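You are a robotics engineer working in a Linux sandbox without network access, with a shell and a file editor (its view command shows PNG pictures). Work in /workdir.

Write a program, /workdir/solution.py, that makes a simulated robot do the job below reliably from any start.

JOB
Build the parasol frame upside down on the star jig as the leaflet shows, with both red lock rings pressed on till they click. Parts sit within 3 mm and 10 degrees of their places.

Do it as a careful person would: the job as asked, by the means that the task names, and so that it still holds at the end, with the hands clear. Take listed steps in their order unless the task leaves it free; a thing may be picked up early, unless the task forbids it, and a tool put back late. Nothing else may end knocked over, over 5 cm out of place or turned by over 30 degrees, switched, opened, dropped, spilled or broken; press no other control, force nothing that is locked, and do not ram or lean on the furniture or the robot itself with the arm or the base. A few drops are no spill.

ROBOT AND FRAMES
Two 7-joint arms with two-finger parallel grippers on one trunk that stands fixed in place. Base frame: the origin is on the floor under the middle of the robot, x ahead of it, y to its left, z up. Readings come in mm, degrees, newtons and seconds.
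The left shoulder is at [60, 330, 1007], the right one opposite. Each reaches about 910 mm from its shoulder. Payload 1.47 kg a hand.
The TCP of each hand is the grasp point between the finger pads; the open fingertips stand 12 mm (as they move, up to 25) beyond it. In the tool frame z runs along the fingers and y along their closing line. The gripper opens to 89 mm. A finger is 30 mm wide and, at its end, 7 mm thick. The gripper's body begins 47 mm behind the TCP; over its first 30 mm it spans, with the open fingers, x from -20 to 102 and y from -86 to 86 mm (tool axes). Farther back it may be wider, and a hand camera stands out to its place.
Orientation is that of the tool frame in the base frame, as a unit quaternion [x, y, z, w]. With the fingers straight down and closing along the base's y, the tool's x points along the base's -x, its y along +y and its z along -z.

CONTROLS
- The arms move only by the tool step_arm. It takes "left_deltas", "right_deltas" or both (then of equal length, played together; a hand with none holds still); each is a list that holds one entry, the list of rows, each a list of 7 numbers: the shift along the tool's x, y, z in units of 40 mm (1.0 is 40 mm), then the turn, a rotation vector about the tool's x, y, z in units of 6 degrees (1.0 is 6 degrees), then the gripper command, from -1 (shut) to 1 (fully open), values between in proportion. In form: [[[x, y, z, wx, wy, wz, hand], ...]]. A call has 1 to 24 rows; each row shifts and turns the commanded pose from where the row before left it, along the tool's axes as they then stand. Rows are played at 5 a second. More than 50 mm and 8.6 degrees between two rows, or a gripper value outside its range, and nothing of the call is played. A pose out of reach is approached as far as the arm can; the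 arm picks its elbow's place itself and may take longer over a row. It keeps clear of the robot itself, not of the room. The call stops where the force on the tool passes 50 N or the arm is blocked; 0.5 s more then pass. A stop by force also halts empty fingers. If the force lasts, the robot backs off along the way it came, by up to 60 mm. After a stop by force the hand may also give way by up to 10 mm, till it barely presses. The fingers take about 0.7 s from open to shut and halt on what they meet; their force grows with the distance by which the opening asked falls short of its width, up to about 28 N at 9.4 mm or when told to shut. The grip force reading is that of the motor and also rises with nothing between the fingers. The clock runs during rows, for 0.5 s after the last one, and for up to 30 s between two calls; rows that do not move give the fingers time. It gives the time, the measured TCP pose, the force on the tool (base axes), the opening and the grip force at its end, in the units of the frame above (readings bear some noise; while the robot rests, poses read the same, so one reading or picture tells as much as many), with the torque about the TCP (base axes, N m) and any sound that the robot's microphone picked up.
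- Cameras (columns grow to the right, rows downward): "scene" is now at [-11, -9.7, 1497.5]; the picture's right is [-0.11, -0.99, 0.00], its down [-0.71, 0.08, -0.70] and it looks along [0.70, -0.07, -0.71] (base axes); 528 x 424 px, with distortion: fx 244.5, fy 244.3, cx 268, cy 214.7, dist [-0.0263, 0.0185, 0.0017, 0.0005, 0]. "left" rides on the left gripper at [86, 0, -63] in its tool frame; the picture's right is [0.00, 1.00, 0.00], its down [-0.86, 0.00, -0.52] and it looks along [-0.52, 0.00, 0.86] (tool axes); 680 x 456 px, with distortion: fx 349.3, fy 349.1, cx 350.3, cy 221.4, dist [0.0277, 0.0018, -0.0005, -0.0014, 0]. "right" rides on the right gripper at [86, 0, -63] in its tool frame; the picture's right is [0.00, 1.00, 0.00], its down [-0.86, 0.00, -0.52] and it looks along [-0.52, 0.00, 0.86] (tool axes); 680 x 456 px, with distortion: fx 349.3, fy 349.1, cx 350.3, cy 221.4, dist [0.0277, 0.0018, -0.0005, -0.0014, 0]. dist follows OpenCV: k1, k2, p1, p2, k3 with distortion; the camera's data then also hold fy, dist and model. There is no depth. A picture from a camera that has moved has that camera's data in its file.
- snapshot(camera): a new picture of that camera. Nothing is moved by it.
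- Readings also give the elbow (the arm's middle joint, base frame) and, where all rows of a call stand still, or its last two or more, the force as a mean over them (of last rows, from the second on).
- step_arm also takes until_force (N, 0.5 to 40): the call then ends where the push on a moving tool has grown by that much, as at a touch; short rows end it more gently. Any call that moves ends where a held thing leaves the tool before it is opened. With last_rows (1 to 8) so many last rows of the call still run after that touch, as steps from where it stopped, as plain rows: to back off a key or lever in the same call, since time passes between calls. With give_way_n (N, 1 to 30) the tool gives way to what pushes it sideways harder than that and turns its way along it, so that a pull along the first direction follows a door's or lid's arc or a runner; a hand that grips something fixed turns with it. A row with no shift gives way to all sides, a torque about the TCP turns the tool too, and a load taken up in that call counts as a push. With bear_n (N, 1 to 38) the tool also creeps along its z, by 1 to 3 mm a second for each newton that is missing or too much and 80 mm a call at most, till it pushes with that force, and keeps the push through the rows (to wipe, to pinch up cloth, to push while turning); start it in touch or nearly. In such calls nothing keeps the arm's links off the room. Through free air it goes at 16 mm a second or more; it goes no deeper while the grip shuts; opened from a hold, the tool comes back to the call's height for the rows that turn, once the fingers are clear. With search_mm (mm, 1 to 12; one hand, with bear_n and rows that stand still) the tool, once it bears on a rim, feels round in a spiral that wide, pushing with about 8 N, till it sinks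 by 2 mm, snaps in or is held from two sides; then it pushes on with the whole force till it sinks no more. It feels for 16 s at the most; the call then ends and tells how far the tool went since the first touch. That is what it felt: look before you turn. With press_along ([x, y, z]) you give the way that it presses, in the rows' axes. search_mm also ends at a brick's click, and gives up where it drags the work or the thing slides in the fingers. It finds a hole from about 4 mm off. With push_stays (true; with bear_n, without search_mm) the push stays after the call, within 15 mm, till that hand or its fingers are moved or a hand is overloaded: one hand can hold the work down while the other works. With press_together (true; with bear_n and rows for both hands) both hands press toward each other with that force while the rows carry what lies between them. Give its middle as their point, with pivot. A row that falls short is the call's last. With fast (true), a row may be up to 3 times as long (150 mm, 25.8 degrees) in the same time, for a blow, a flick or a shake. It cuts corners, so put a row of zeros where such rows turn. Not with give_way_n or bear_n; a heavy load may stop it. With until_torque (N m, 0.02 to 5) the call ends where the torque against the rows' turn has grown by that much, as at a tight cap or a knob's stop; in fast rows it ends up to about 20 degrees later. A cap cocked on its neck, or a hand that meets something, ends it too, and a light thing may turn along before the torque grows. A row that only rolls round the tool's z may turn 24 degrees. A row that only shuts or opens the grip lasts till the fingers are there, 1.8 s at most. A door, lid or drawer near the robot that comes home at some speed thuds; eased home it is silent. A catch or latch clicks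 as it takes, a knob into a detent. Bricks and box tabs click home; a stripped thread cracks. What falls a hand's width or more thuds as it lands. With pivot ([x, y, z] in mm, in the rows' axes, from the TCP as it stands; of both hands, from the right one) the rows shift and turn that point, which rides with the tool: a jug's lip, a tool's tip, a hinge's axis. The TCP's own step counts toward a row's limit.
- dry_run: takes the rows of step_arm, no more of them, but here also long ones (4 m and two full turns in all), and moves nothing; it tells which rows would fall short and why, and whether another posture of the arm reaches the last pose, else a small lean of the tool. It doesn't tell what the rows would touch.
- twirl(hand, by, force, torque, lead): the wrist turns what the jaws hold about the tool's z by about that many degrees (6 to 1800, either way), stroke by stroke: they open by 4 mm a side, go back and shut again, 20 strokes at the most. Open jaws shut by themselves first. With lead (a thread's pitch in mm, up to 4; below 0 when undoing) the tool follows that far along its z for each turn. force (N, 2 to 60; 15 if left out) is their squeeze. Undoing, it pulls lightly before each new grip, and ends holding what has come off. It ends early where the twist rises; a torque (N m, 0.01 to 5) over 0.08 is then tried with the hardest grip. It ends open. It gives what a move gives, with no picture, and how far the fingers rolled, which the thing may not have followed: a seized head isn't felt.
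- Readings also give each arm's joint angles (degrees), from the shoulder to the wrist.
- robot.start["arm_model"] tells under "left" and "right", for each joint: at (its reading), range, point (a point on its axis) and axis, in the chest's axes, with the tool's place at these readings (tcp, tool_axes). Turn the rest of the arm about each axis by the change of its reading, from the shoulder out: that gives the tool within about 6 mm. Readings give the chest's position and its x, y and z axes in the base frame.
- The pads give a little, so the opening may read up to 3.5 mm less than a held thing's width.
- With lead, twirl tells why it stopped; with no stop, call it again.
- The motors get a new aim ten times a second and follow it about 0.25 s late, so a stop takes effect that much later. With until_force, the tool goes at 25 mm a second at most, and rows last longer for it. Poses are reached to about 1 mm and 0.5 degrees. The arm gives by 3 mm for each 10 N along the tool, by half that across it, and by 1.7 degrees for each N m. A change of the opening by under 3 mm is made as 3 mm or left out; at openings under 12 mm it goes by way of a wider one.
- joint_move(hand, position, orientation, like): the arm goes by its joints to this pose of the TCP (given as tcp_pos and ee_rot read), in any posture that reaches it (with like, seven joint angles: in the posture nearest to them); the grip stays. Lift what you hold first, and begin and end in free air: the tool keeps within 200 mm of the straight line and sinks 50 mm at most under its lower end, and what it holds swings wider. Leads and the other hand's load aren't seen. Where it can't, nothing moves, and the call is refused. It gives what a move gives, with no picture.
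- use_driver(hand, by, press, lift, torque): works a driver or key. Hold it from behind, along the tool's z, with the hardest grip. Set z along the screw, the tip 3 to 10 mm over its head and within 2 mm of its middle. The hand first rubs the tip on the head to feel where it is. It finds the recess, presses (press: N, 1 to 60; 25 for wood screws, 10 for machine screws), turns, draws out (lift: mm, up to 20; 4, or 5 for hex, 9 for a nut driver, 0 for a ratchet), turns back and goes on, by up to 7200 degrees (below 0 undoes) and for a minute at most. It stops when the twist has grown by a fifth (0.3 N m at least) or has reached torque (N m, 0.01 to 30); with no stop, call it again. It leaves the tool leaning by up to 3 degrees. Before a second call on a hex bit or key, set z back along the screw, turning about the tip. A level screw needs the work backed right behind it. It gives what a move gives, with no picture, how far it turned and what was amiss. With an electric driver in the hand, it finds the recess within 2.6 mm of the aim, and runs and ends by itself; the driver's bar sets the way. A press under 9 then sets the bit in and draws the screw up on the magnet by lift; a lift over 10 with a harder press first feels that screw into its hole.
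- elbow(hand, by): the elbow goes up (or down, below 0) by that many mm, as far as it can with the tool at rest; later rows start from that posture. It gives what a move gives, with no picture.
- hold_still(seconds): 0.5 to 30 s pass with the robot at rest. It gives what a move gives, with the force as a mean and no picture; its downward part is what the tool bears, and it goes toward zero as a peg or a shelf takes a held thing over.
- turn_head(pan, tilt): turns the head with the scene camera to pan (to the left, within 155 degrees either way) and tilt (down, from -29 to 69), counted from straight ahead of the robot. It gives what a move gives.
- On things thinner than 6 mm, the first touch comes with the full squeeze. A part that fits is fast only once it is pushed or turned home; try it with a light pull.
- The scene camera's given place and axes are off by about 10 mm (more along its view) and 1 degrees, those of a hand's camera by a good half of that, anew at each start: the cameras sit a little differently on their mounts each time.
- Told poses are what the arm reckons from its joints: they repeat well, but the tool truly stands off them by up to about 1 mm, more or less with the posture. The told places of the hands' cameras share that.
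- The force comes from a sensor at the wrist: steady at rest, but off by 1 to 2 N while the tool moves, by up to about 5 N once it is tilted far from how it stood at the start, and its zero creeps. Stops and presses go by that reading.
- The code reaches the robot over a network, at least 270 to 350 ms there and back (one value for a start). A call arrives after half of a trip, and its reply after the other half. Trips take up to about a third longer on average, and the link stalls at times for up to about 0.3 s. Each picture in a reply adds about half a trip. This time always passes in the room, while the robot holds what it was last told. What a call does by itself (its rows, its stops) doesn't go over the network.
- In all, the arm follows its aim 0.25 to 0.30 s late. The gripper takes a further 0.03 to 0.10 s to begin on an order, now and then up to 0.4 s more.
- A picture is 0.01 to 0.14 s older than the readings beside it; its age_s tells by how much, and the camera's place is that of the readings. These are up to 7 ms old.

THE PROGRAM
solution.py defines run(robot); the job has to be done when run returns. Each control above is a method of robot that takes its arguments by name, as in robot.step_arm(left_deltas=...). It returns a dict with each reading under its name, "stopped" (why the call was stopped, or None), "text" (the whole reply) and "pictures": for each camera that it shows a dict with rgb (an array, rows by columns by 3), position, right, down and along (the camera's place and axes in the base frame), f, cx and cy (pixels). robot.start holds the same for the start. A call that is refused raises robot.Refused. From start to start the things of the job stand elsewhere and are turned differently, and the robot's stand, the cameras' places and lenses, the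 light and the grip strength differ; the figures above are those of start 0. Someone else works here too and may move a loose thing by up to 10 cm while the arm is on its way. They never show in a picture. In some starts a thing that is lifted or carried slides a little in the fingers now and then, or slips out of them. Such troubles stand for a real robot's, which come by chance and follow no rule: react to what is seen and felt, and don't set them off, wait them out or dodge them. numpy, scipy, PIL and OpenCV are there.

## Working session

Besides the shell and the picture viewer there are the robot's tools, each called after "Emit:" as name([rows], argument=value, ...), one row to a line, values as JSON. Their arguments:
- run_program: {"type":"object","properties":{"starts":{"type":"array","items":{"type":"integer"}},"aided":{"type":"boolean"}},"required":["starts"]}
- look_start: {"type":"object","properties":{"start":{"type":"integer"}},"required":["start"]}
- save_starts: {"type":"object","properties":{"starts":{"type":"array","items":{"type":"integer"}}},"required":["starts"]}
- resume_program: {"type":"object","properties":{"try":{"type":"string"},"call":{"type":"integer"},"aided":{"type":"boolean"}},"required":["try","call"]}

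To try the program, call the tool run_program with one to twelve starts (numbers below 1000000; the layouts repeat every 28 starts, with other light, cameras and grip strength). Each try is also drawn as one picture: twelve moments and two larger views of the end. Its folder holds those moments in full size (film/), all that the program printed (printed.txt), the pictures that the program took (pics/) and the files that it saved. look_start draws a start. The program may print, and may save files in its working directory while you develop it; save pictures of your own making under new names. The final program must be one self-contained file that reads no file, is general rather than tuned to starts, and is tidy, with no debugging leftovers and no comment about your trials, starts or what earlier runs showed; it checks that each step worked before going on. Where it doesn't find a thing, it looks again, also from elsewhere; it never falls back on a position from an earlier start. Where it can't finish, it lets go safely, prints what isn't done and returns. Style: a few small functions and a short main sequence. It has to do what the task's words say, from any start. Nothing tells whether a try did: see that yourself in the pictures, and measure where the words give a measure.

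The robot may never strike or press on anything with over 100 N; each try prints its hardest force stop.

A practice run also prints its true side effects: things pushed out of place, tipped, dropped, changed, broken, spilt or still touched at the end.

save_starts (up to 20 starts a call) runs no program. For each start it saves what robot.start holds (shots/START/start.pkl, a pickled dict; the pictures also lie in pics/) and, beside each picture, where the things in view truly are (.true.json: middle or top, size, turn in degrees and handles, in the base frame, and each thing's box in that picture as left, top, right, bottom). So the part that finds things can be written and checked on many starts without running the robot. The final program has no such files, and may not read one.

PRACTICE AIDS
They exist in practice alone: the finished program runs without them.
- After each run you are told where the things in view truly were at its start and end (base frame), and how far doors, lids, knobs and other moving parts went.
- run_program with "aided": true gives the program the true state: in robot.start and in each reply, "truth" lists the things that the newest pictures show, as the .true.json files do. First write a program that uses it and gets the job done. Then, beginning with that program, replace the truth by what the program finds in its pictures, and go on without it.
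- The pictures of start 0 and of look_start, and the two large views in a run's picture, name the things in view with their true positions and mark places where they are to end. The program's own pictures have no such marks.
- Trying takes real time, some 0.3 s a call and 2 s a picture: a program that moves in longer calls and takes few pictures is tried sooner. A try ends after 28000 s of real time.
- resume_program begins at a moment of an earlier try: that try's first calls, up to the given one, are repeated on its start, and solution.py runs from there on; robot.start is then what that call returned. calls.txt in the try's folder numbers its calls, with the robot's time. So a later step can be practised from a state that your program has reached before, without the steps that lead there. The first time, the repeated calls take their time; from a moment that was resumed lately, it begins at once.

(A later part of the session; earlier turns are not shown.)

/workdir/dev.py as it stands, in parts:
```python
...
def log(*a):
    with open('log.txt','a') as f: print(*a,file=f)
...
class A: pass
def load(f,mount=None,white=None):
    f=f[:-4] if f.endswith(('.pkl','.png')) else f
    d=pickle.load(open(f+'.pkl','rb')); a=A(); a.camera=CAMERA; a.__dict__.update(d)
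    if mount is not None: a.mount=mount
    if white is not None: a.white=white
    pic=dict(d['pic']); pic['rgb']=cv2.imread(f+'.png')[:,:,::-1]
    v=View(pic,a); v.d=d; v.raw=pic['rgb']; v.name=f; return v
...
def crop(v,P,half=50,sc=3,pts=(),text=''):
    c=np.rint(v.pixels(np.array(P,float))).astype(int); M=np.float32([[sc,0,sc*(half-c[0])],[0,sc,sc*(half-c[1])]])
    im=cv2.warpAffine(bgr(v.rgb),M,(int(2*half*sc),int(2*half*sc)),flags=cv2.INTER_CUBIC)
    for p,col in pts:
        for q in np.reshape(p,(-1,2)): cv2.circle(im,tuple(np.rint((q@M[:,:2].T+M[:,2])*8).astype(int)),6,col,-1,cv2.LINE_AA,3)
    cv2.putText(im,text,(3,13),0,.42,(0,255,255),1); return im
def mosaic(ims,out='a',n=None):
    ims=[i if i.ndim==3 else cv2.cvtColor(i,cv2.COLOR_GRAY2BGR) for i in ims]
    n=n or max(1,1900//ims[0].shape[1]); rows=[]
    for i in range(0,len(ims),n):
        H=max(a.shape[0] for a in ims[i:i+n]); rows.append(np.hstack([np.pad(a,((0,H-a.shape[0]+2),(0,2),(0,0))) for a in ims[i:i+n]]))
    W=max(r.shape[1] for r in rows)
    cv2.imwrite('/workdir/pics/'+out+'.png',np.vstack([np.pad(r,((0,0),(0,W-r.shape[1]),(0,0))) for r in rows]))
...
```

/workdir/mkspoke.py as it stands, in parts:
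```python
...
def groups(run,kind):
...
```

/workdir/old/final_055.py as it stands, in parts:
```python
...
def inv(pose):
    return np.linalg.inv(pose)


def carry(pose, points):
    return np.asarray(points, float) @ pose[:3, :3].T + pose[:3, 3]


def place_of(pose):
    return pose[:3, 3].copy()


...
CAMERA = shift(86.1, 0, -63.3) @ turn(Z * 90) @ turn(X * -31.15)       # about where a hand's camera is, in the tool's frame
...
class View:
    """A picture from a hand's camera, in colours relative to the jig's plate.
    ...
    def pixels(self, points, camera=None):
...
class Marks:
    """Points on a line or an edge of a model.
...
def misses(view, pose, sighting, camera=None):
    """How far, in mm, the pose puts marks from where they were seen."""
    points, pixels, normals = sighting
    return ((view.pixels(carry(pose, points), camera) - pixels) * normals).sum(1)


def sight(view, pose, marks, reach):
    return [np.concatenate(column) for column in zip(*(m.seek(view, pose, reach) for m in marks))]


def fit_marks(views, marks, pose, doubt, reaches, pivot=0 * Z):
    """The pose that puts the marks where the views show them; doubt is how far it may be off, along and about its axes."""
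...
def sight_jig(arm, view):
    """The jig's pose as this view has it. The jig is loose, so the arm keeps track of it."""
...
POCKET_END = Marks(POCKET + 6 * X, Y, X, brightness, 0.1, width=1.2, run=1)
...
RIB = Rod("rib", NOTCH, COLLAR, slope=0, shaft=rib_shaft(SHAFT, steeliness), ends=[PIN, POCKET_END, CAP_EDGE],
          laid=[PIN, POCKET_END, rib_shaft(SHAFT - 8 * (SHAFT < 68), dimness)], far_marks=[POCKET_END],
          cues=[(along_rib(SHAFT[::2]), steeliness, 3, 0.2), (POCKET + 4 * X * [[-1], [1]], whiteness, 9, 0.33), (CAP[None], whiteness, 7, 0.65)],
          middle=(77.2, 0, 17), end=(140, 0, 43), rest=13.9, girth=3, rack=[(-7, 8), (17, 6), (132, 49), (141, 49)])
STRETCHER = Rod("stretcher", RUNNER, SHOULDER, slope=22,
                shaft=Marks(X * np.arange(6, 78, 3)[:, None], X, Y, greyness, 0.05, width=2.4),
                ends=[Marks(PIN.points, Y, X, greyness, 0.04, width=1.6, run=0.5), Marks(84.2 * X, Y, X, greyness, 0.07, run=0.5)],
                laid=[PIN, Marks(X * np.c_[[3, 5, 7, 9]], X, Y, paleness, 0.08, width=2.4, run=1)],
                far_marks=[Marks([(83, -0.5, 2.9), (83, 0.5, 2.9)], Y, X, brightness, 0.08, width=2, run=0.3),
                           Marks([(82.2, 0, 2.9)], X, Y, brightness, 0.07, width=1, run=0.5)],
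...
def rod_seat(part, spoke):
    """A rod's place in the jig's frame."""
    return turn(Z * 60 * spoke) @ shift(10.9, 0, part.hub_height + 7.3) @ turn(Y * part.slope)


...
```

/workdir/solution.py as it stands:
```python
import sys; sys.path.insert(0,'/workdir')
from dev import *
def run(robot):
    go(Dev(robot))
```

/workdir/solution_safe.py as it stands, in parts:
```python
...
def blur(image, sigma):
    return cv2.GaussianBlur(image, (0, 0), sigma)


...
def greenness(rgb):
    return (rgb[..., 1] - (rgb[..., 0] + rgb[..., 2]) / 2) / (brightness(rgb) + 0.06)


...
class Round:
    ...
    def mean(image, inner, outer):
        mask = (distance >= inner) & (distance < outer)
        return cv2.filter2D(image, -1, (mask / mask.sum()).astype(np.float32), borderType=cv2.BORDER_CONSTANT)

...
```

```bash
cd /workdir; cat > t3.py <<'E'
from dev import *
ims=[]
for s in [65661,345679,9663,1,5]+list(range(2001,2018)):
    row=[cv2.imread(f'shots/{s}/pics/000_{c}.png') for c in('scene','left','right')]
    row=[cv2.resize(i,(200,140)) for i in row]; im=np.hstack(row); cv2.putText(im,str(s),(3,13),0,.5,(0,0,255),1); ims.append(im)
mosaic(ims,'a',3)
E
python3 t3.py; cat src/c_take.py src/f_main.py
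```

```text
# ---------------------------------------------------------------- handling hubs and rings

POST_TOP, COLLAR, SHOULDER = 108, 14, 61.5      # heights in the jig's frame
CROWN = 11                                      # height of a ring over its hub's underside
LYING = 48                                      # a part that is tilted by more has fallen over
CORNER = np.array([-15, 0, 24.4])               # the fingertips' lower corner, when the fingers lean towards the camera


def obstacles(arm):
    """The tops of what stands in the hand's way: the jig's post, its forks and ribs, and the rack."""
    spoke = [(0, 0, POST_TOP), (60, 0, 52), (88, 0, 46), (118, 0, 48), (142, -6, 74), (142, 6, 74), (163, 0, 74)]
    return np.concatenate([carry(arm.jig @ turn(Z * yaw), spoke) for yaw in range(0, 360, 60)] + arm.racked)


def clearance(pose, opening, tops):
    """How near the hand, on its way down to this pose, comes to what stands under the tops; below 0 where they meet."""
    half = opening / 2
    boxes = np.array([(-22, 102, 52, -77, -47), (-30, 30, 52, -160, -77), (-56, -33, 17, -115, -78), (-12, 12, 52 + 0.8 * half, -58, -33),
                      (-12, 12, half + 37, -33, -24), (-15, 15, half + 24, -24, -10), (-15, 15, half + 15, -10, 16), (-15, 15, half + 8, 16, 24.4)])
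    x, y, z = carry(inv(pose), (tops - Z * np.arange(0, 61, 10)[:, None, None]).reshape(-1, 3)).T[..., None]
    back, front, side, top, bottom = boxes.T
    outside = np.stack([np.maximum(back - x, x - front), abs(y) - side, np.maximum(top - z, z - bottom)], -1)
    return (length(outside.clip(0)) + outside.max(-1).clip(max=0)).min()


def crowding(pose, opening, tops):
    """A cost that grows as the hand gets within 8 mm of something."""
    return max(8 - clearance(pose, opening, tops), 0) / 4


def ground_under(jig, pose):
    """The height of what a level part in about this pose lies on: the plate, a board or the table."""
    x, y, z = place_of(inv(jig) @ pose)
    if (SIDES @ [x, y, 0]).max() < 140:
        return jig[2, 3]
    return jig[2, 3] + min((TABLE, BOARD), key=lambda level: abs(level - z))


def examine_round(arm, part, place):
    """Three close looks at a place: the pose of a loose part there, or None, and the view from above."""
    views = [arm.look_at(place, *how) for how in ((210, -40, 12), (220, 0, 55), (190, 0, 31))]
    pose, mismatch = pose_round(views, part, place)
    middle = place_of(inv(arm.jig) @ pose @ part.middle)
    log('examine', six(pose), tilt_of(pose), mismatch)
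    if mismatch > (0.38 if tilt_of(pose) < LYING else 0.3) or not -10 < middle[2] < 50 or length(middle[:2]) < 15:
        return None, views[-1]
    if tilt_of(pose) < 8.5:
        pose = part.fit(views, levelled(pose, ground_under(arm.jig, pose)), [2, 2, 0, 0, 0, 5], [0.8])[0]
    elif tilt_of(pose) < LYING:
        sunk = max(arm.jig[2, 3] + TABLE + 16 * np.sin(np.radians(tilt_of(pose))) - pose[2, 3], 0)
        pose = part.fit(views, shift(Z * sunk) @ pose, [2, 2, 0, 3, 3, 5], [0.8])[0]
    return pose, views[-1]


def lookouts(arm):
    """Places to look down on: where a part was lost, where this arm's parts are laid out, and about the jig."""
    offsets = (-30, 320), (-200, 200), (100, 350), (-150, 480), (0, 80), (-80, -80), (100, -40)
    lost = [] if arm.lost_at is None else [np.r_[arm.lost_at[:2], arm.jig[2, 3]]]
    return lost + [place_of(arm.jig) + [x, y * arm.outward, 0] for x, y in offsets]


def within(arm, place, least, most):
    """Whether a place lies that far from the post, towards this arm's side."""
    aside = (place[..., 1] - arm.jig[1, 3]) * arm.outward
    return (least < aside) & (aside < most)


def find_round(arm, part):
    """Seeks the part on the jig and on this arm's side of it. Returns its pose, and a view from above."""
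    arm.robot.tag = "find " + part.name  # dev
    for lookout in lookouts(arm):
        spots = [(length(place - lookout) / 500 - score, place) for score, place in spot_rounds(arm.look_at(lookout, 380), part, arm.jig[2, 3])
                 if length(place - place_of(arm.jig)) > 20 and within(arm, place, -175, 550)]
        for _, place in sorted(spots, key=lambda spot: spot[0])[:2]:
            pose, view = examine_round(arm, part, place)
            if pose is not None:
                return pose, view
    raise Trouble("none was found")


def clutter(view, grasp, part, level):
    """How uneven, by the view, the ground is where the fingertips come down."""
    spots = [[(x, side * (part.girth / 2 + y), 0) for x in range(-12, 13, 2)] for side in (-1, 1) for y in range(2, 19, 2)]
    under = shift(carry(grasp, CORNER)[:2], level) @ turn(Z * lean_and_yaw(grasp)[1])
    rgb = np.nan_to_num(view.colours(view.pixels(carry(under, spots))), nan=0.5)
    return warmth(rgb).std() + np.log(brightness(rgb) + 0.05).std()


def awkward(arm, pose):
    return arm.strain(pose) ** 2 + abs(wrap(lean_and_yaw(pose)[1] - arm.azimuth(place_of(pose)))) / 200


def tried(arm, grasp, angle):
    """How many earlier grasps were made here, turned by less than this from the one at hand."""
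    return sum(length(place_of(grasp - other)) < 10 + angle and length(rotation_of(inv(grasp) @ other)) < angle for other in arm.grasps)


def round_grasp(arm, part, pose, view):
    """The best way to hold the part by the fingertips' corners; one that was tried before counts for less."""
    grasps, tops = [], obstacles(arm)
    for yaw, pitch in itertools.product(range(0, 360, 10), (45, 39) if tilt_of(pose) > 1 else (45,)):
        grasp = pose @ shift(Z * part.hold) @ hand(yaw, pitch) @ shift(-CORNER)
        tips = carry(grasp, [(x, y * (part.girth / 2 + 13), 24.4) for x in (-15, 15) for y in (-1, 1)])
        strain = max(arm.strain(grasp), arm.strain(shift(Z * 50) @ grasp))
        if strain < 0.95 and tilt_of(grasp) > 124 and tips[:, 2].min() > arm.jig[2, 3] + TABLE + 1:
            skew = abs(wrap(yaw, 60)) / 100 if part is not RING else 5 * clutter(view, grasp, part, pose[2, 3])
            crowd = crowding(grasp, part.girth + 10, tops) + crowding(shift(Z * 50) @ grasp, part.girth + 30, tops)
            grasps.append((awkward(arm, grasp) + skew + 3 * abs(grasp[2, 1]) + (45 - pitch) / 40 + tried(arm, grasp, 25) + crowd, grasp))
    if not grasps:
        raise Trouble("it lies out of reach")
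    return min(grasps, key=lambda grasp: grasp[0])[1]


def shut_on(arm, girth, grasp, slack):
    """Lowers the fingers to the grasp and shuts them on a part that is this wide."""
    arm.grasps.append(grasp)
    arm.go(shift(Z * 20) @ grasp)
    if arm.feel(grasp, 3, step=3) > slack:
        raise Trouble("the fingers met something on their way down")
    arm.fingers(0)
    arm.taken_at, arm.lost_at = arm.pose, None
    if abs(arm.opening - girth + 0.5) > 2.5:
        arm.fingers(arm.opening + 10)
        raise Trouble("the fingers did not shut on it squarely")


def take_round(arm, part, pose, view):
    """Picks the part up. Returns its pose in the hand."""
    arm.robot.tag = "pre " + part.name  # dev
    grasp = round_grasp(arm, part, pose, view)
    arm.grip = part.girth + 30
    arm.travel(shift(Z * 50) @ grasp)
    seen, mismatch = part.fit([arm.look()], pose, [4, 4, 0, 0, 0, 5], [3, 1])
    log('pre', six(inv(pose) @ seen), mismatch)
    if mismatch > 0.6 or length(place_of(seen - pose)) > 4:
        raise Trouble("it has moved")
    arm.grip = part.girth + (8 if part is RING else 12)
    shut_on(arm, part.girth, shift(place_of(seen - pose)) @ grasp, 3 if part is RING else 6)
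    arm.lift(60)
    return inv(arm.taken_at) @ seen


def in_hand(view, part, held):
    """Where the held part sits in the fingers, by the view. The pads centre it and set it square."""
    middle = place_of(held @ part.middle) * [1, 0, 1]
    held = shift(middle) @ turn(np.degrees(np.cross(held[:3, 2], unit(held[:3, 2] * [1, 0, 1])))) @ shift(-place_of(held)) @ held
    doubt = [4, 1, 1, 0, 3, 0] if part is RING else [4, 1, 2, 0, 8, 10]
    pose, mismatch = part.fit([view], view.tool @ held @ inv(part.middle), doubt, [3, 1.5, 0.8], bearing(held[1, :2]) + 90)
    log('in_hand', six(inv(view.tool @ held @ inv(part.middle)) @ pose), mismatch)
    if mismatch > 0.5:
        raise Trouble("it does not sit in the fingers as it should")
    return inv(view.tool) @ pose


def over_post(arm, jig, part, held, height):
    """The easiest pose of the hand that holds a part on the post's axis, a hub with its slots over the red lines."""
    poses = [jig @ shift(Z * height) @ turn(Z * yaw) @ inv(held) for yaw in range(0, 360, 10 if part is RING else 60)]
    return min(poses, key=lambda pose: awkward(arm, pose) + length(rotation_of(inv(arm.aim) @ pose)) / 300)


def slide_down(arm, way):
    """Lowers the held part along the post. Returns how far short it has stayed.

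    Where it catches, the hand gives way and goes on from there; where that gains nothing, it feels about in a spiral.
    """
    deepest, floor, stalls = arm.aim, arm.aim[2, 3] - way, 0
    for _ in range(24):
        short = arm.feel(shift(Z * (floor - arm.aim[2, 3])) @ arm.aim, min(6 + stalls, 10), step=2)
        log('thread', stalls, short, place_of(arm.pose), arm.force)
        if short < 7.5:
            break
        if arm.pose[2, 3] < deepest[2, 3] - 0.7:
            deepest, stalls = shift(0.2 * arm.force * [1, 1, 0]) @ arm.pose, 0
            arm.play([deepest])
        else:
            stalls += 1
            arm.go(shift(2 * Z + (0.8 + stalls / 5) * heading(137.5 * stalls)) @ deepest, step=5)
    return short


def thread(arm, part, held, height):
    """Slides the held part down the post to this height and lets go. What is on the post is not drawn off again."""
    arm.robot.tag = "inhand " + part.name  # dev
    held = in_hand(arm.look(), part, held)
    arm.travel(over_post(arm, arm.jig, part, held, POST_TOP + 12))
    view = arm.look()
    jig, held = sight_jig(arm, view), in_hand(view, part, held)
    arm.settle(over_post(arm, jig, part, held, POST_TOP + 6), place_of(held))
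    if slide_down(arm, POST_TOP + 9 - height) > POST_TOP - 7 - height:
        raise Trouble("it does not go onto the post")
    arm.fingers(part.girth + 10)
    arm.lift(30)


def bare_places(arm):
    """Places on this arm's side where the table is bare, each with the room about it."""
    level = arm.jig[2, 3] + TABLE
    view = arm.look_at(np.array([500, arm.jig[1, 3] + 250 * arm.outward, level]), 430)
    rgb, places = view.plan(np.r_[view.camera[:2, 3], level], 300, 5)
    room = 5 * cv2.distanceTransform((greenness(rgb) > 0.1).astype(np.uint8), cv2.DIST_L2, 3)
    good = (room > 35) & within(arm, places, 0, 500)
    return list(zip(places[::4, ::4][good[::4, ::4]], room[::4, ::4][good[::4, ::4]]))


def set_upright(arm, pose):
    """Takes a part that has fallen over by its rim, turns it as far towards upright as the hand can, and puts it on the table."""
    arm.robot.tag = "upend"  # dev
    tops = obstacles(arm)

    def hold(place, yaw, pitch):
        return shift(place) @ hand(yaw, pitch) @ shift(5, 0, -20)

    def cost(grasp):
        return 10 * (arm.strain(shift(Z * 50) @ grasp) > 0.9 or arm.strain(grasp) > 0.9) + awkward(arm, grasp) + crowding(grasp, 45, tops)

    yaws = range(0, 360, 20) if tilt_of(pose) > 160 else [bearing(pose[:, 2])]
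    grasps = [(hold(carry(pose, 4.5 * Z), yaw, pitch), pitch) for yaw in yaws for pitch in range(-25, 21, 5)]
    grasp, pitch = min(grasps, key=lambda way: cost(way[0]) + way[1] / 30 + tried(arm, way[0], 4) / 4)
    ends = [(hold(place + 8 * Z, arm.azimuth(place) + swing, min(pitch + tilt_of(pose), 60)), room)
            for place, room in bare_places(arm) for swing in (-60, -30, 0, 30, 60)]
    if not ends or cost(grasp) > 10:
        raise Trouble("it has fallen over where it cannot be set up")
    end = min(ends, key=lambda way: cost(way[0]) + 60 / way[1] + length(place_of(way[0] - grasp)) / 400)[0]
    log('upend', place_of(grasp), pitch, cost(grasp), place_of(end), cost(end))
    arm.grip = RING.girth + 10
    arm.travel(shift(Z * 50) @ grasp)
    shut_on(arm, RING.girth, grasp, 6)
    arm.travel(shift(Z * 60) @ end)
    arm.feel(end, 2, step=3)
    arm.fingers(RING.girth + 12)
    arm.lost_at = place_of(end)
    arm.lift(50)


def bring_round(arm, part, height, astray):
    """Takes a hub or a ring, or the one that sits astray on the post, and threads it."""
    pose, view = astray or find_round(arm, part)
    if tilt_of(pose) > LYING:
        set_upright(arm, pose)
    else:
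        thread(arm, part, take_round(arm, part, pose, view), height)


def fit_on_post(views, jig, part, height, yaw):
    """The pose of a part that is on the post at this height and about this yaw, and how much of it does not match."""
    for view in views:
        view.hide(carry(jig, np.r_[circle(6.5 if height < SHOULDER else 4.5, height + part.height), circle(4.5, POST_TOP)]))
    return part.fit(views, jig @ shift(Z * height) @ turn(Z * yaw), [0.3, 0.3, 0.3, 0, 0, 20], [1, 0.7])


def on_post(arm, part, height):
    """Whether the part sits where it belongs; and its pose with the view, if it is on the post at all."""
    arm.robot.tag = "after " + part.name  # dev
    view = arm.look_at(carry(arm.jig, Z * height), 225, 0, 50)
    jig = sight_jig(arm, view)
    fits = [fit_on_post([view], jig, part, height, yaw) for yaw in ([0] if part is RING else [0, 20, 40])]
    pose, mismatch = min(fits, key=lambda fit: fit[1])
    log('on_post', six(inv(jig) @ pose), mismatch)
    if mismatch > 0.5:
        return False, None
    arm.hub_yaw = wrap(bearing((inv(jig) @ pose)[:, 0]), 60)
    return part is RING or abs(arm.hub_yaw) < 6, (pose, view)


def press(arm, height):
    """Presses on the ring at this height, with a fingertip on either side of the post, till it clicks."""
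    arm.robot.tag = "press"  # dev
    held = inv(shift(Z * RING.height) @ hand(0, 45) @ shift(-CORNER))
    arm.grip = 22
    arm.travel(over_post(arm, arm.jig, RING, held, POST_TOP))
    above = over_post(arm, sight_jig(arm, arm.look()), RING, held, height + 6)
    arm.go(shift(Z * (POST_TOP - height - 6)) @ above)
    if arm.feel(shift(-10 * Z) @ above, 4, step=3) > 9:
        raise Trouble("the fingers met something on their way down")
    arm.heard = ""
    for _ in range(12):
        arm.play([shift(share * (0.3 * arm.force * [1, 1, 0] - 3 * Z)) @ arm.aim for share in np.linspace(0.2, 1, 5)])
        clicked = "snap" in arm.heard or "click" in arm.heard
        if clicked or arm.force[2] > 35:
            break
    log('snap', clicked, arm.force)
    arm.reach(shift(Z * 10) @ arm.pose, shift(Z * 40) @ arm.pose, step=8)
    if not clicked:
        raise Trouble("it did not click")
# ---------------------------------------------------------------- the job

def let_go(arm):
    """Puts back what the hand still holds, opens it and lifts it clear."""
    if arm.grip == 0 and arm.opening > 0.8:
        with contextlib.suppress(*arm.mishaps):
            arm.travel(shift(Z * 30) @ arm.taken_at)
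        with contextlib.suppress(*arm.mishaps):
            arm.feel(shift(Z * min(arm.taken_at[2, 3] - arm.aim[2, 3], 0)) @ arm.aim, 3, step=3)
    arm.fingers(min(max(arm.opening + 10, arm.grip), OPEN))
    arm.reach(arm.aloft(arm.aim), step=20)


def persist(arm, name, attempt, times):
    """Makes the attempt till it works. After a mishap it lets go and makes sure of the jig."""
    for _ in range(times):
        try:
            if attempt():
                return
        except arm.mishaps as mishap:
            print(f"{name}: {mishap}")
            log('TROUBLE', name, repr(mishap))
            let_go(arm)
            try:
                arm.robot.tag = "check"  # dev
                sight_jig(arm, arm.look_at(place_of(arm.jig), 330))
            except arm.mishaps:
                find_jig(arm)
    raise Trouble(f"{name}: no attempt worked")


def install(arm, part, seat):
    """Brings a part to its seat, again and again till it is seen there."""
    bring, inspect = (bring_rod, on_spoke) if isinstance(part, Rod) else (bring_round, on_post)

    def attempt():
        home, astray = (False, None) if arm.taken_at is None else inspect(arm, part, seat)
        return home or bring(arm, part, seat, astray)

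    arm.taken_at = None
    persist(arm, part.name, attempt, 10)


def lock(arm, height):
    persist(arm, "lock ring", lambda: press(arm, height) or True, 3)


def begin(arm, other, rod):
    """Gets the other arm out of the way, and finds the jig and the rack."""
    other.park()
    find_jig(arm)
    rods = racked_rods(arm, rod)
    arm.racked = [carry(pose, rod.rack) for pose in (rods if len(rods) == 6 else racked_rods(arm, rod))]


def steps(arm, other, rod):
    """One tier of the frame, as (what it is, step, its arguments)."""
    hub, height = rod.hub, rod.hub_height
    return [(f"finding the jig with the {arm.side} arm", begin, arm, other, rod), (hub.name, install, arm, hub, height),
            *((f"{rod.name} {spoke + 1}", install, arm, rod, spoke) for spoke in range(6)),
            (f"ring on the {hub.name}", install, arm, RING, height + CROWN), (f"locking the {hub.name}", lock, arm, height + CROWN)]


def run(robot):
    left, right = Arm(robot, "left"), Arm(robot, "right")
    to_do = steps(left, right, RIB) + steps(right, left, STRETCHER)
    to_do = robot.prepare(to_do, left, right)  # dev
    try:
        while to_do:
            _, step, *arguments = to_do[0]
            step(*arguments)
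            robot.done(to_do[0], left, right)  # dev
            to_do.pop(0)
    except left.mishaps as mishap:
        print(f"Stopped ({mishap}). Not done:", ", ".join(name for name, *_ in to_do))
    for arm in (left, right):
        with contextlib.suppress(*arm.mishaps):
            arm.park()
```

View /workdir/pics/a.png

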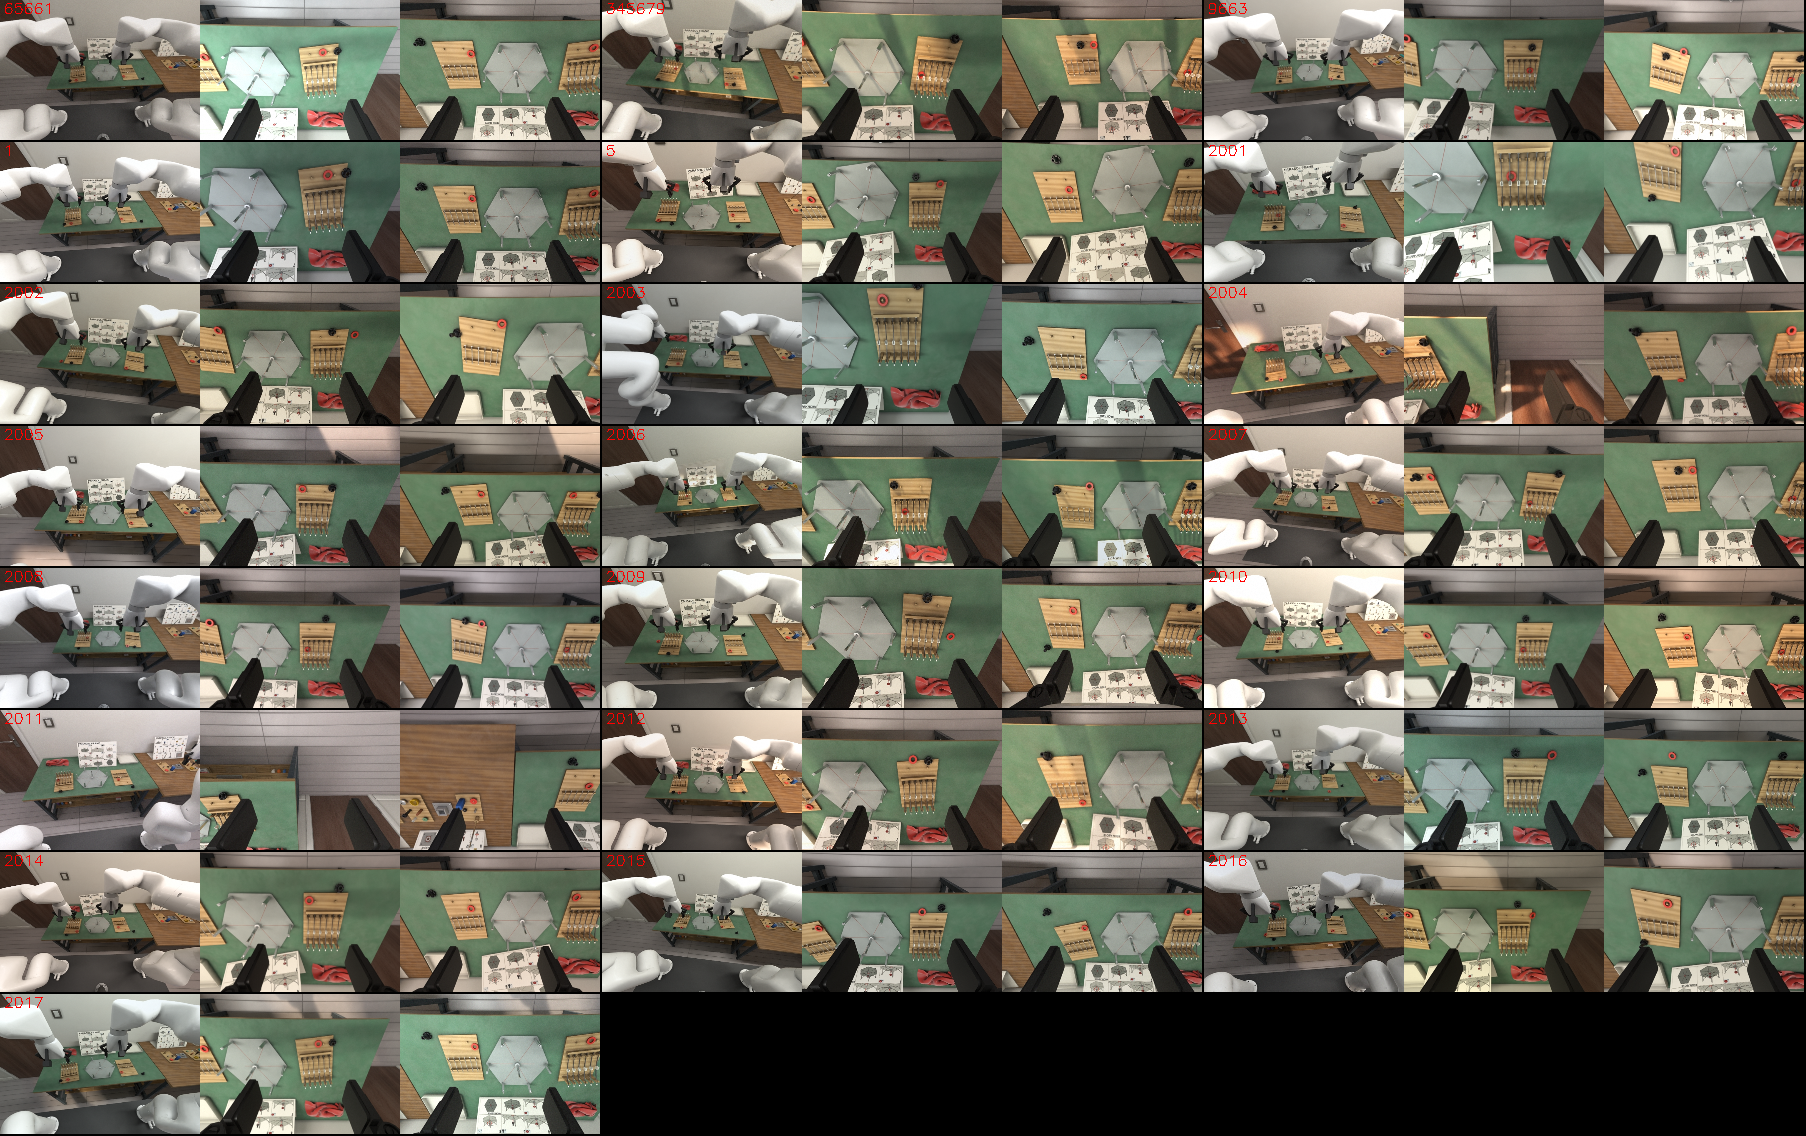

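Emit:
save_starts(starts=[2018,2019,2020,2021,2022,2023,2024,2025,2026,2027,2028,2029,2030,2031,2032,2033,2034,2035,2036,2037])

```text
shots/2018: start.pkl, pics/000_scene.true.json, pics/000_right.true.json, pics/000_left.true.json
shots/2019: start.pkl, pics/000_scene.true.json, pics/000_right.true.json, pics/000_left.true.json
shots/2020: start.pkl, pics/000_scene.true.json, pics/000_right.true.json, pics/000_left.true.json
shots/2021: start.pkl, pics/000_scene.true.json, pics/000_right.true.json, pics/000_left.true.json
shots/2022: start.pkl, pics/000_scene.true.json, pics/000_right.true.json, pics/000_left.true.json
shots/2023: start.pkl, pics/000_scene.true.json, pics/000_right.true.json, pics/000_left.true.json
shots/2024: start.pkl, pics/000_scene.true.json, pics/000_right.true.json, pics/000_left.true.json
shots/2025: start.pkl, pics/000_scene.true.json, pics/000_right.true.json, pics/000_left.true.json
shots/2026: start.pkl, pics/000_scene.true.json, pics/000_right.true.json, pics/000_left.true.json
shots/2027: start.pkl, pics/000_scene.true.json, pics/000_right.true.json, pics/000_left.true.json
shots/2028: start.pkl, pics/000_scene.true.json, pics/000_right.true.json, pics/000_left.true.json
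shots/2029: start.pkl, pics/000_scene.true.json, pics/000_right.true.json, pics/000_left.true.json
shots/2030: start.pkl, pics/000_scene.true.json, pics/000_right.true.json, pics/000_left.true.json
shots/2031: start.pkl, pics/000_scene.true.json, pics/000_right.true.json, pics/000_left.true.json
shots/2032: start.pkl, pics/000_scene.true.json, pics/000_right.true.json, pics/000_left.true.json
shots/2033: start.pkl, pics/000_scene.true.json, pics/000_right.true.json, pics/000_left.true.json
shots/2034: start.pkl, pics/000_scene.true.json, pics/000_right.true.json, pics/000_left.true.json
shots/2035: start.pkl, pics/000_scene.true.json, pics/000_right.true.json, pics/000_left.true.json
shots/2036: start.pkl, pics/000_scene.true.json, pics/000_right.true.json, pics/000_left.true.json
shots/2037: start.pkl, pics/000_scene.true.json, pics/000_right.true.json, pics/000_left.true.json
```

Emit:
save_starts(starts=[2038,2039,2040,2041,2042,2043,2044,2045,2046,2047,2048,2049,2050,2051,2052,2053,2054,2055,2056,2057])

```text
shots/2038: start.pkl, pics/000_scene.true.json, pics/000_right.true.json, pics/000_left.true.json
shots/2039: start.pkl, pics/000_scene.true.json, pics/000_right.true.json, pics/000_left.true.json
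shots/2040: start.pkl, pics/000_scene.true.json, pics/000_right.true.json, pics/000_left.true.json
shots/2041: start.pkl, pics/000_scene.true.json, pics/000_right.true.json, pics/000_left.true.json
shots/2042: start.pkl, pics/000_scene.true.json, pics/000_right.true.json, pics/000_left.true.json
shots/2043: start.pkl, pics/000_scene.true.json, pics/000_right.true.json, pics/000_left.true.json
shots/2044: start.pkl, pics/000_scene.true.json, pics/000_right.true.json, pics/000_left.true.json
shots/2045: start.pkl, pics/000_scene.true.json, pics/000_right.true.json, pics/000_left.true.json
shots/2046: start.pkl, pics/000_scene.true.json, pics/000_right.true.json, pics/000_left.true.json
shots/2047: start.pkl, pics/000_scene.true.json, pics/000_right.true.json, pics/000_left.true.json
shots/2048: start.pkl, pics/000_scene.true.json, pics/000_right.true.json, pics/000_left.true.json
shots/2049: start.pkl, pics/000_scene.true.json, pics/000_right.true.json, pics/000_left.true.json
shots/2050: start.pkl, pics/000_scene.true.json, pics/000_right.true.json, pics/000_left.true.json
shots/2051: start.pkl, pics/000_scene.true.json, pics/000_right.true.json, pics/000_left.true.json
shots/2052: start.pkl, pics/000_scene.true.json, pics/000_right.true.json, pics/000_left.true.json
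shots/2053: start.pkl, pics/000_scene.true.json, pics/000_right.true.json, pics/000_left.true.json
shots/2054: start.pkl, pics/000_scene.true.json, pics/000_right.true.json, pics/000_left.true.json
shots/2055: start.pkl, pics/000_scene.true.json, pics/000_right.true.json, pics/000_left.true.json
shots/2056: start.pkl, pics/000_scene.true.json, pics/000_right.true.json, pics/000_left.true.json
shots/2057: start.pkl, pics/000_scene.true.json, pics/000_right.true.json, pics/000_left.true.json
```

Emit:
save_starts(starts=[2058,2059,2060,2061,2062,2063,2064,2065,2066,2067,2068,2069,2070,2071,2072,2073,2074,2075,2076,2077])

```text
shots/2058: start.pkl, pics/000_scene.true.json, pics/000_right.true.json, pics/000_left.true.json
shots/2059: start.pkl, pics/000_scene.true.json, pics/000_right.true.json, pics/000_left.true.json
shots/2060: start.pkl, pics/000_scene.true.json, pics/000_right.true.json, pics/000_left.true.json
shots/2061: start.pkl, pics/000_scene.true.json, pics/000_right.true.json, pics/000_left.true.json
shots/2062: start.pkl, pics/000_scene.true.json, pics/000_right.true.json, pics/000_left.true.json
shots/2063: start.pkl, pics/000_scene.true.json, pics/000_right.true.json, pics/000_left.true.json
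shots/2064: start.pkl, pics/000_scene.true.json, pics/000_right.true.json, pics/000_left.true.json
shots/2065: start.pkl, pics/000_scene.true.json, pics/000_right.true.json, pics/000_left.true.json
shots/2066: start.pkl, pics/000_scene.true.json, pics/000_right.true.json, pics/000_left.true.json
shots/2067: start.pkl, pics/000_scene.true.json, pics/000_right.true.json, pics/000_left.true.json
shots/2068: start.pkl, pics/000_scene.true.json, pics/000_right.true.json, pics/000_left.true.json
shots/2069: start.pkl, pics/000_scene.true.json, pics/000_right.true.json, pics/000_left.true.json
shots/2070: start.pkl, pics/000_scene.true.json, pics/000_right.true.json, pics/000_left.true.json
shots/2071: start.pkl, pics/000_scene.true.json, pics/000_right.true.json, pics/000_left.true.json
shots/2072: start.pkl, pics/000_scene.true.json, pics/000_right.true.json, pics/000_left.true.json
shots/2073: start.pkl, pics/000_scene.true.json, pics/000_right.true.json, pics/000_left.true.json
shots/2074: start.pkl, pics/000_scene.true.json, pics/000_right.true.json, pics/000_left.true.json
shots/2075: start.pkl, pics/000_scene.true.json, pics/000_right.true.json, pics/000_left.true.json
shots/2076: start.pkl, pics/000_scene.true.json, pics/000_right.true.json, pics/000_left.true.json
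shots/2077: start.pkl, pics/000_scene.true.json, pics/000_right.true.json, pics/000_left.true.json
```

Emit:
save_starts(starts=[2078,2079,2080,2081,2082,2083,2084,2085,2086,2087,2088,2089,2090,2091,2092,2093,2094,2095,2096,2097])

```text
shots/2078: start.pkl, pics/000_scene.true.json, pics/000_right.true.json, pics/000_left.true.json
shots/2079: start.pkl, pics/000_scene.true.json, pics/000_right.true.json, pics/000_left.true.json
shots/2080: start.pkl, pics/000_scene.true.json, pics/000_right.true.json, pics/000_left.true.json
shots/2081: start.pkl, pics/000_scene.true.json, pics/000_right.true.json, pics/000_left.true.json
shots/2082: start.pkl, pics/000_scene.true.json, pics/000_right.true.json, pics/000_left.true.json
shots/2083: start.pkl, pics/000_scene.true.json, pics/000_right.true.json, pics/000_left.true.json
shots/2084: start.pkl, pics/000_scene.true.json, pics/000_right.true.json, pics/000_left.true.json
shots/2085: start.pkl, pics/000_scene.true.json, pics/000_right.true.json, pics/000_left.true.json
shots/2086: start.pkl, pics/000_scene.true.json, pics/000_right.true.json, pics/000_left.true.json
shots/2087: start.pkl, pics/000_scene.true.json, pics/000_right.true.json, pics/000_left.true.json
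shots/2088: start.pkl, pics/000_scene.true.json, pics/000_right.true.json, pics/000_left.true.json
shots/2089: start.pkl, pics/000_scene.true.json, pics/000_right.true.json, pics/000_left.true.json
shots/2090: start.pkl, pics/000_scene.true.json, pics/000_right.true.json, pics/000_left.true.json
shots/2091: start.pkl, pics/000_scene.true.json, pics/000_right.true.json, pics/000_left.true.json
shots/2092: start.pkl, pics/000_scene.true.json, pics/000_right.true.json, pics/000_left.true.json
shots/2093: start.pkl, pics/000_scene.true.json, pics/000_right.true.json, pics/000_left.true.json
shots/2094: start.pkl, pics/000_scene.true.json, pics/000_right.true.json, pics/000_left.true.json
shots/2095: start.pkl, pics/000_scene.true.json, pics/000_right.true.json, pics/000_left.true.json
shots/2096: start.pkl, pics/000_scene.true.json, pics/000_right.true.json, pics/000_left.true.json
shots/2097: start.pkl, pics/000_scene.true.json, pics/000_right.true.json, pics/000_left.true.json
```

```bash
cd /workdir; cat > t4.py <<'E'
from dev import *
rows=[]
for d in glob.glob('shots/*'):
    s=int(d[6:])
    for c in('left','right'):
        im=cv2.imread(f'{d}/pics/000_{c}.png')[:,:,::-1].astype(np.float32)
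        g=(greenness(im/170)>0.17)&(im.mean(-1)>35)
        if g.mean()<.05: continue
        m=np.median(im[g],0); gr=im.mean(-1); e=cv2.erode(g.astype(np.uint8),np.ones((9,9)))>0
        noise=np.median(abs(gr-blur(gr,1.5))[e])*1.48
        lap=abs(cv2.Laplacian(blur(gr,.7),cv2.CV_32F)); gm=np.hypot(*np.gradient(blur(gr,2)))
        sharp=np.percentile(lap,99.5)/np.percentile(gm,99.5)
        rows.append((m[1],s,c,s%28,m.round(),round(float(np.log(m[0]/m[2])),2),round(float(noise),1),round(float(sharp),2)))
rows.sort(key=lambda r:r[0])
print(len(rows),np.percentile([r[0] for r in rows],[1,5,25,50,75,95,99]))
for r in rows[:5]+rows[-12:]: print(*r)
for i,n in((5,'cast'),(6,'noise'),(7,'sharp')):
    rows.sort(key=lambda r:r[i]); print(n,np.percentile([r[i] for r in rows],[5,50,95]),[(r[1],r[2][0],r[i]) for r in rows[:5]+rows[-5:]])
E
python3 t4.py
```

```text
256 [ 91.55  97.   110.   120.   131.   148.   159.9 ]
85.0 2027 left 11 [66. 85. 68.] -0.03 1.3 2.17
90.0 2085 right 13 [69. 90. 71.] -0.03 0.6 1.23
91.0 2021 left 5 [70. 91. 72.] -0.03 1.6 1.36
92.0 2094 left 22 [71. 92. 70.] 0.01 1.7 1.31
92.0 9663 left 3 [71. 92. 72.] -0.01 1.1 1.08
149.0 2090 right 18 [109. 149. 125.] -0.14 0.7 1.72
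150.0 2064 right 20 [120. 150. 115.] 0.04 0.6 1.07
151.0 2023 right 7 [120. 151. 120.] 0.0 0.6 1.64
152.0 9 left 9 [117. 152. 118.] -0.01 0.7 1.6
152.0 10 right 10 [116. 152. 126.] -0.08 1.2 1.56
153.0 2034 right 18 [110. 153. 125.] -0.13 1.5 1.58
153.0 0 left 0 [122. 153. 120.] 0.02 1.8 1.7
157.0 2051 right 7 [126. 157. 124.] 0.02 0.8 2.31
159.0 11 right 11 [124. 159. 126.] -0.02 0.9 1.75
161.0 9663 right 3 [129. 161. 127.] 0.02 1.0 1.54
167.0 2053 left 9 [127. 167. 137.] -0.08 1.1 1.46
175.0 65661 left 1 [128. 175. 145.] -0.12 1.2 1.71
cast [-0.12 -0.01  0.1 ] [(2092, 'r', -0.19), (19, 'r', -0.19), (2035, 'r', -0.17), (2060, 'r', -0.16), (2030, 'r', -0.15), (345679, 'r', 0.15), (2095, 'r', 0.15), (2084, 'r', 0.2), (2010, 'r', 0.2), (2004, 'l', 0.21)]
noise [0.6 1.1 1.9] [(2035, 'l', 0.6), (2003, 'l', 0.6), (2046, 'r', 0.6), (2032, 'l', 0.6), (2049, 'l', 0.6), (6, 'l', 2.0), (17, 'l', 2.0), (2045, 'r', 2.1), (13, 'l', 2.1), (2009, 'r', 2.1)]
sharp [1.13 1.68 2.37] [(2037, 'l', 0.99), (2078, 'l', 1.02), (2067, 'r', 1.03), (2014, 'l', 1.07), (2064, 'r', 1.07), (2042, 'l', 2.5), (2036, 'r', 2.5), (24, 'r', 2.6), (2009, 'l', 2.63), (22, 'r', 2.65)]
```

```bash
cd /workdir; cp old/final_055.py solution.py; nproc; cat >> dev.py <<'E'

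def over(f,level=262):
    """the recorded view as an overexposed camera would give it: plate at this level"""
    f=f[:-4] if f.endswith(('.pkl','.png')) else f
    d=pickle.load(open(f+'.pkl','rb')); a=A(); a.camera=CAMERA; a.__dict__.update(d)
    g=level/d['white'].mean() if level else 1
    a.white=np.minimum(d['white']*g,254)
    pic=dict(d['pic']); pic['rgb']=np.minimum(cv2.imread(f+'.png')[:,:,::-1]*g,254)
    v=View(pic,a); v.d=d; v.raw=pic['rgb']; v.name=f; return v
def files(run,tag):
    return [f for f in sorted(glob.glob(run+'/v[0-9]*.pkl')) if pickle.load(open(f,'rb'))['tag'].startswith(tag)]
E
cat > t5.py <<'E'
from dev import *
from multiprocessing import Pool
FOOT=Marks([(70,-0.4,11.5),(70,0.4,11.5)],Y,-X,brightness,0.15,run=0.5)
def job(a):
    run,level=a; out=[]; groups={}
    for f in files(run,'after rib'):
        v=over(f,level); groups.setdefault((v.d['tag'],),[]).append(v)
    for (tag,),vs in groups.items():
        k=int(tag.split()[-1]); vs=vs[-2:] if '65661' not in run else vs[:3]
        for v in vs:
            a=A(); a.jig=v.d['jig']
            try: v.camera=inv(sight_jig(a,v))@v.camera
            except Trouble: out.append((run,level,k,'nojig')); break
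        else:
            seat=rod_seat(RIB,k); pose=fit_marks(vs,RIB.laid,seat,[4,0,0,0,5,3],(7,4,2),RIB.end)
            out.append((run,level,k,place_of(inv(seat)@pose),[list(misses(v,pose,sight(v,pose,[FOOT],2.5)).round(1)) for v in vs],[list(misses(v,pose,sight(v,pose,[POCKET_END],2.5)).round(1)) for v in vs]))
    return out
runs=sorted(glob.glob('runs/056_*'))
with Pool() as p: res=sum(p.map(job,[(r,l) for r in runs for l in ((0,265) if '65661' not in r else (0,))]),[])
for level in(0,265):
    R=[r for r in res if r[1]==level]; print(level,len(R),'nojig',sum(len(r)==4 for r in R)); R=[r for r in R if len(r)>4]
    for i in(0,1):
        m=[np.mean(r[4][i]) for r in R if r[4][i]]; print(' foot',i,len(m),np.percentile(m,[0,5,50,95,100]),' end',sum(bool(r[5][i]) for r in R))
    print(' pose',np.percentile([r[3] for r in R],[0,50,100],axis=0).round(1).tolist())
print([r for r in res if '65661' in r[0]])
E
time python3 t5.py
cat > t6.py <<'E'
from dev import *
ims=[]
for run in ['runs/056_start34552','runs/056_start22101']:
 for level in (0,262):
  for f in files(run,'after stretcher')[:6]:
    v=over(f,level); k=int(v.d['tag'].split()[-1]); a=A(); a.jig=v.d['jig']
    jig=sight_jig(a,v); S=jig@rod_seat(STRETCHER,k)
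    ims.append(crop(v,carry(S,72*X),half=30,sc=5,pts=[(v.pixels(carry(S,STRETCHER.far_marks[1].points)),(0,0,255))],text=v.name[5:]))
mosaic(ims,'a',6)
E
python3 t6.py
```

```text
2
0 67 nojig 0
 foot 0 67 [0.   0.17 0.6  0.85 0.9 ]  end 66
 foot 1 67 [-0.4   0.    0.45  0.98  1.2 ]  end 63
 pose [[-2.0, -1.3, -2.4], [-0.7, 0.0, -0.2], [0.9, 1.2, 1.1]]
265 66 nojig 0
 foot 0 66 [-0.6  -0.19  0.3   0.79  1.35]  end 31
 foot 1 65 [-0.8  -0.55  0.3   0.75  1.15]  end 4
 pose [[-1.9, -1.6, -3.1], [-0.6, -0.0, -0.1], [1.1, 1.3, 1.5]]
[('runs/056_start65661', 0, 0, array([0.01, 0.46, 0.1 ]), [[np.float64(0.1), np.float64(0.2)], [np.float64(0.3), np.float64(0.3)], [np.float64(0.4), np.float64(0.4)]], [[], [], []])]
real	0m11.629s
user	0m21.100s
sys	0m0.822s
```

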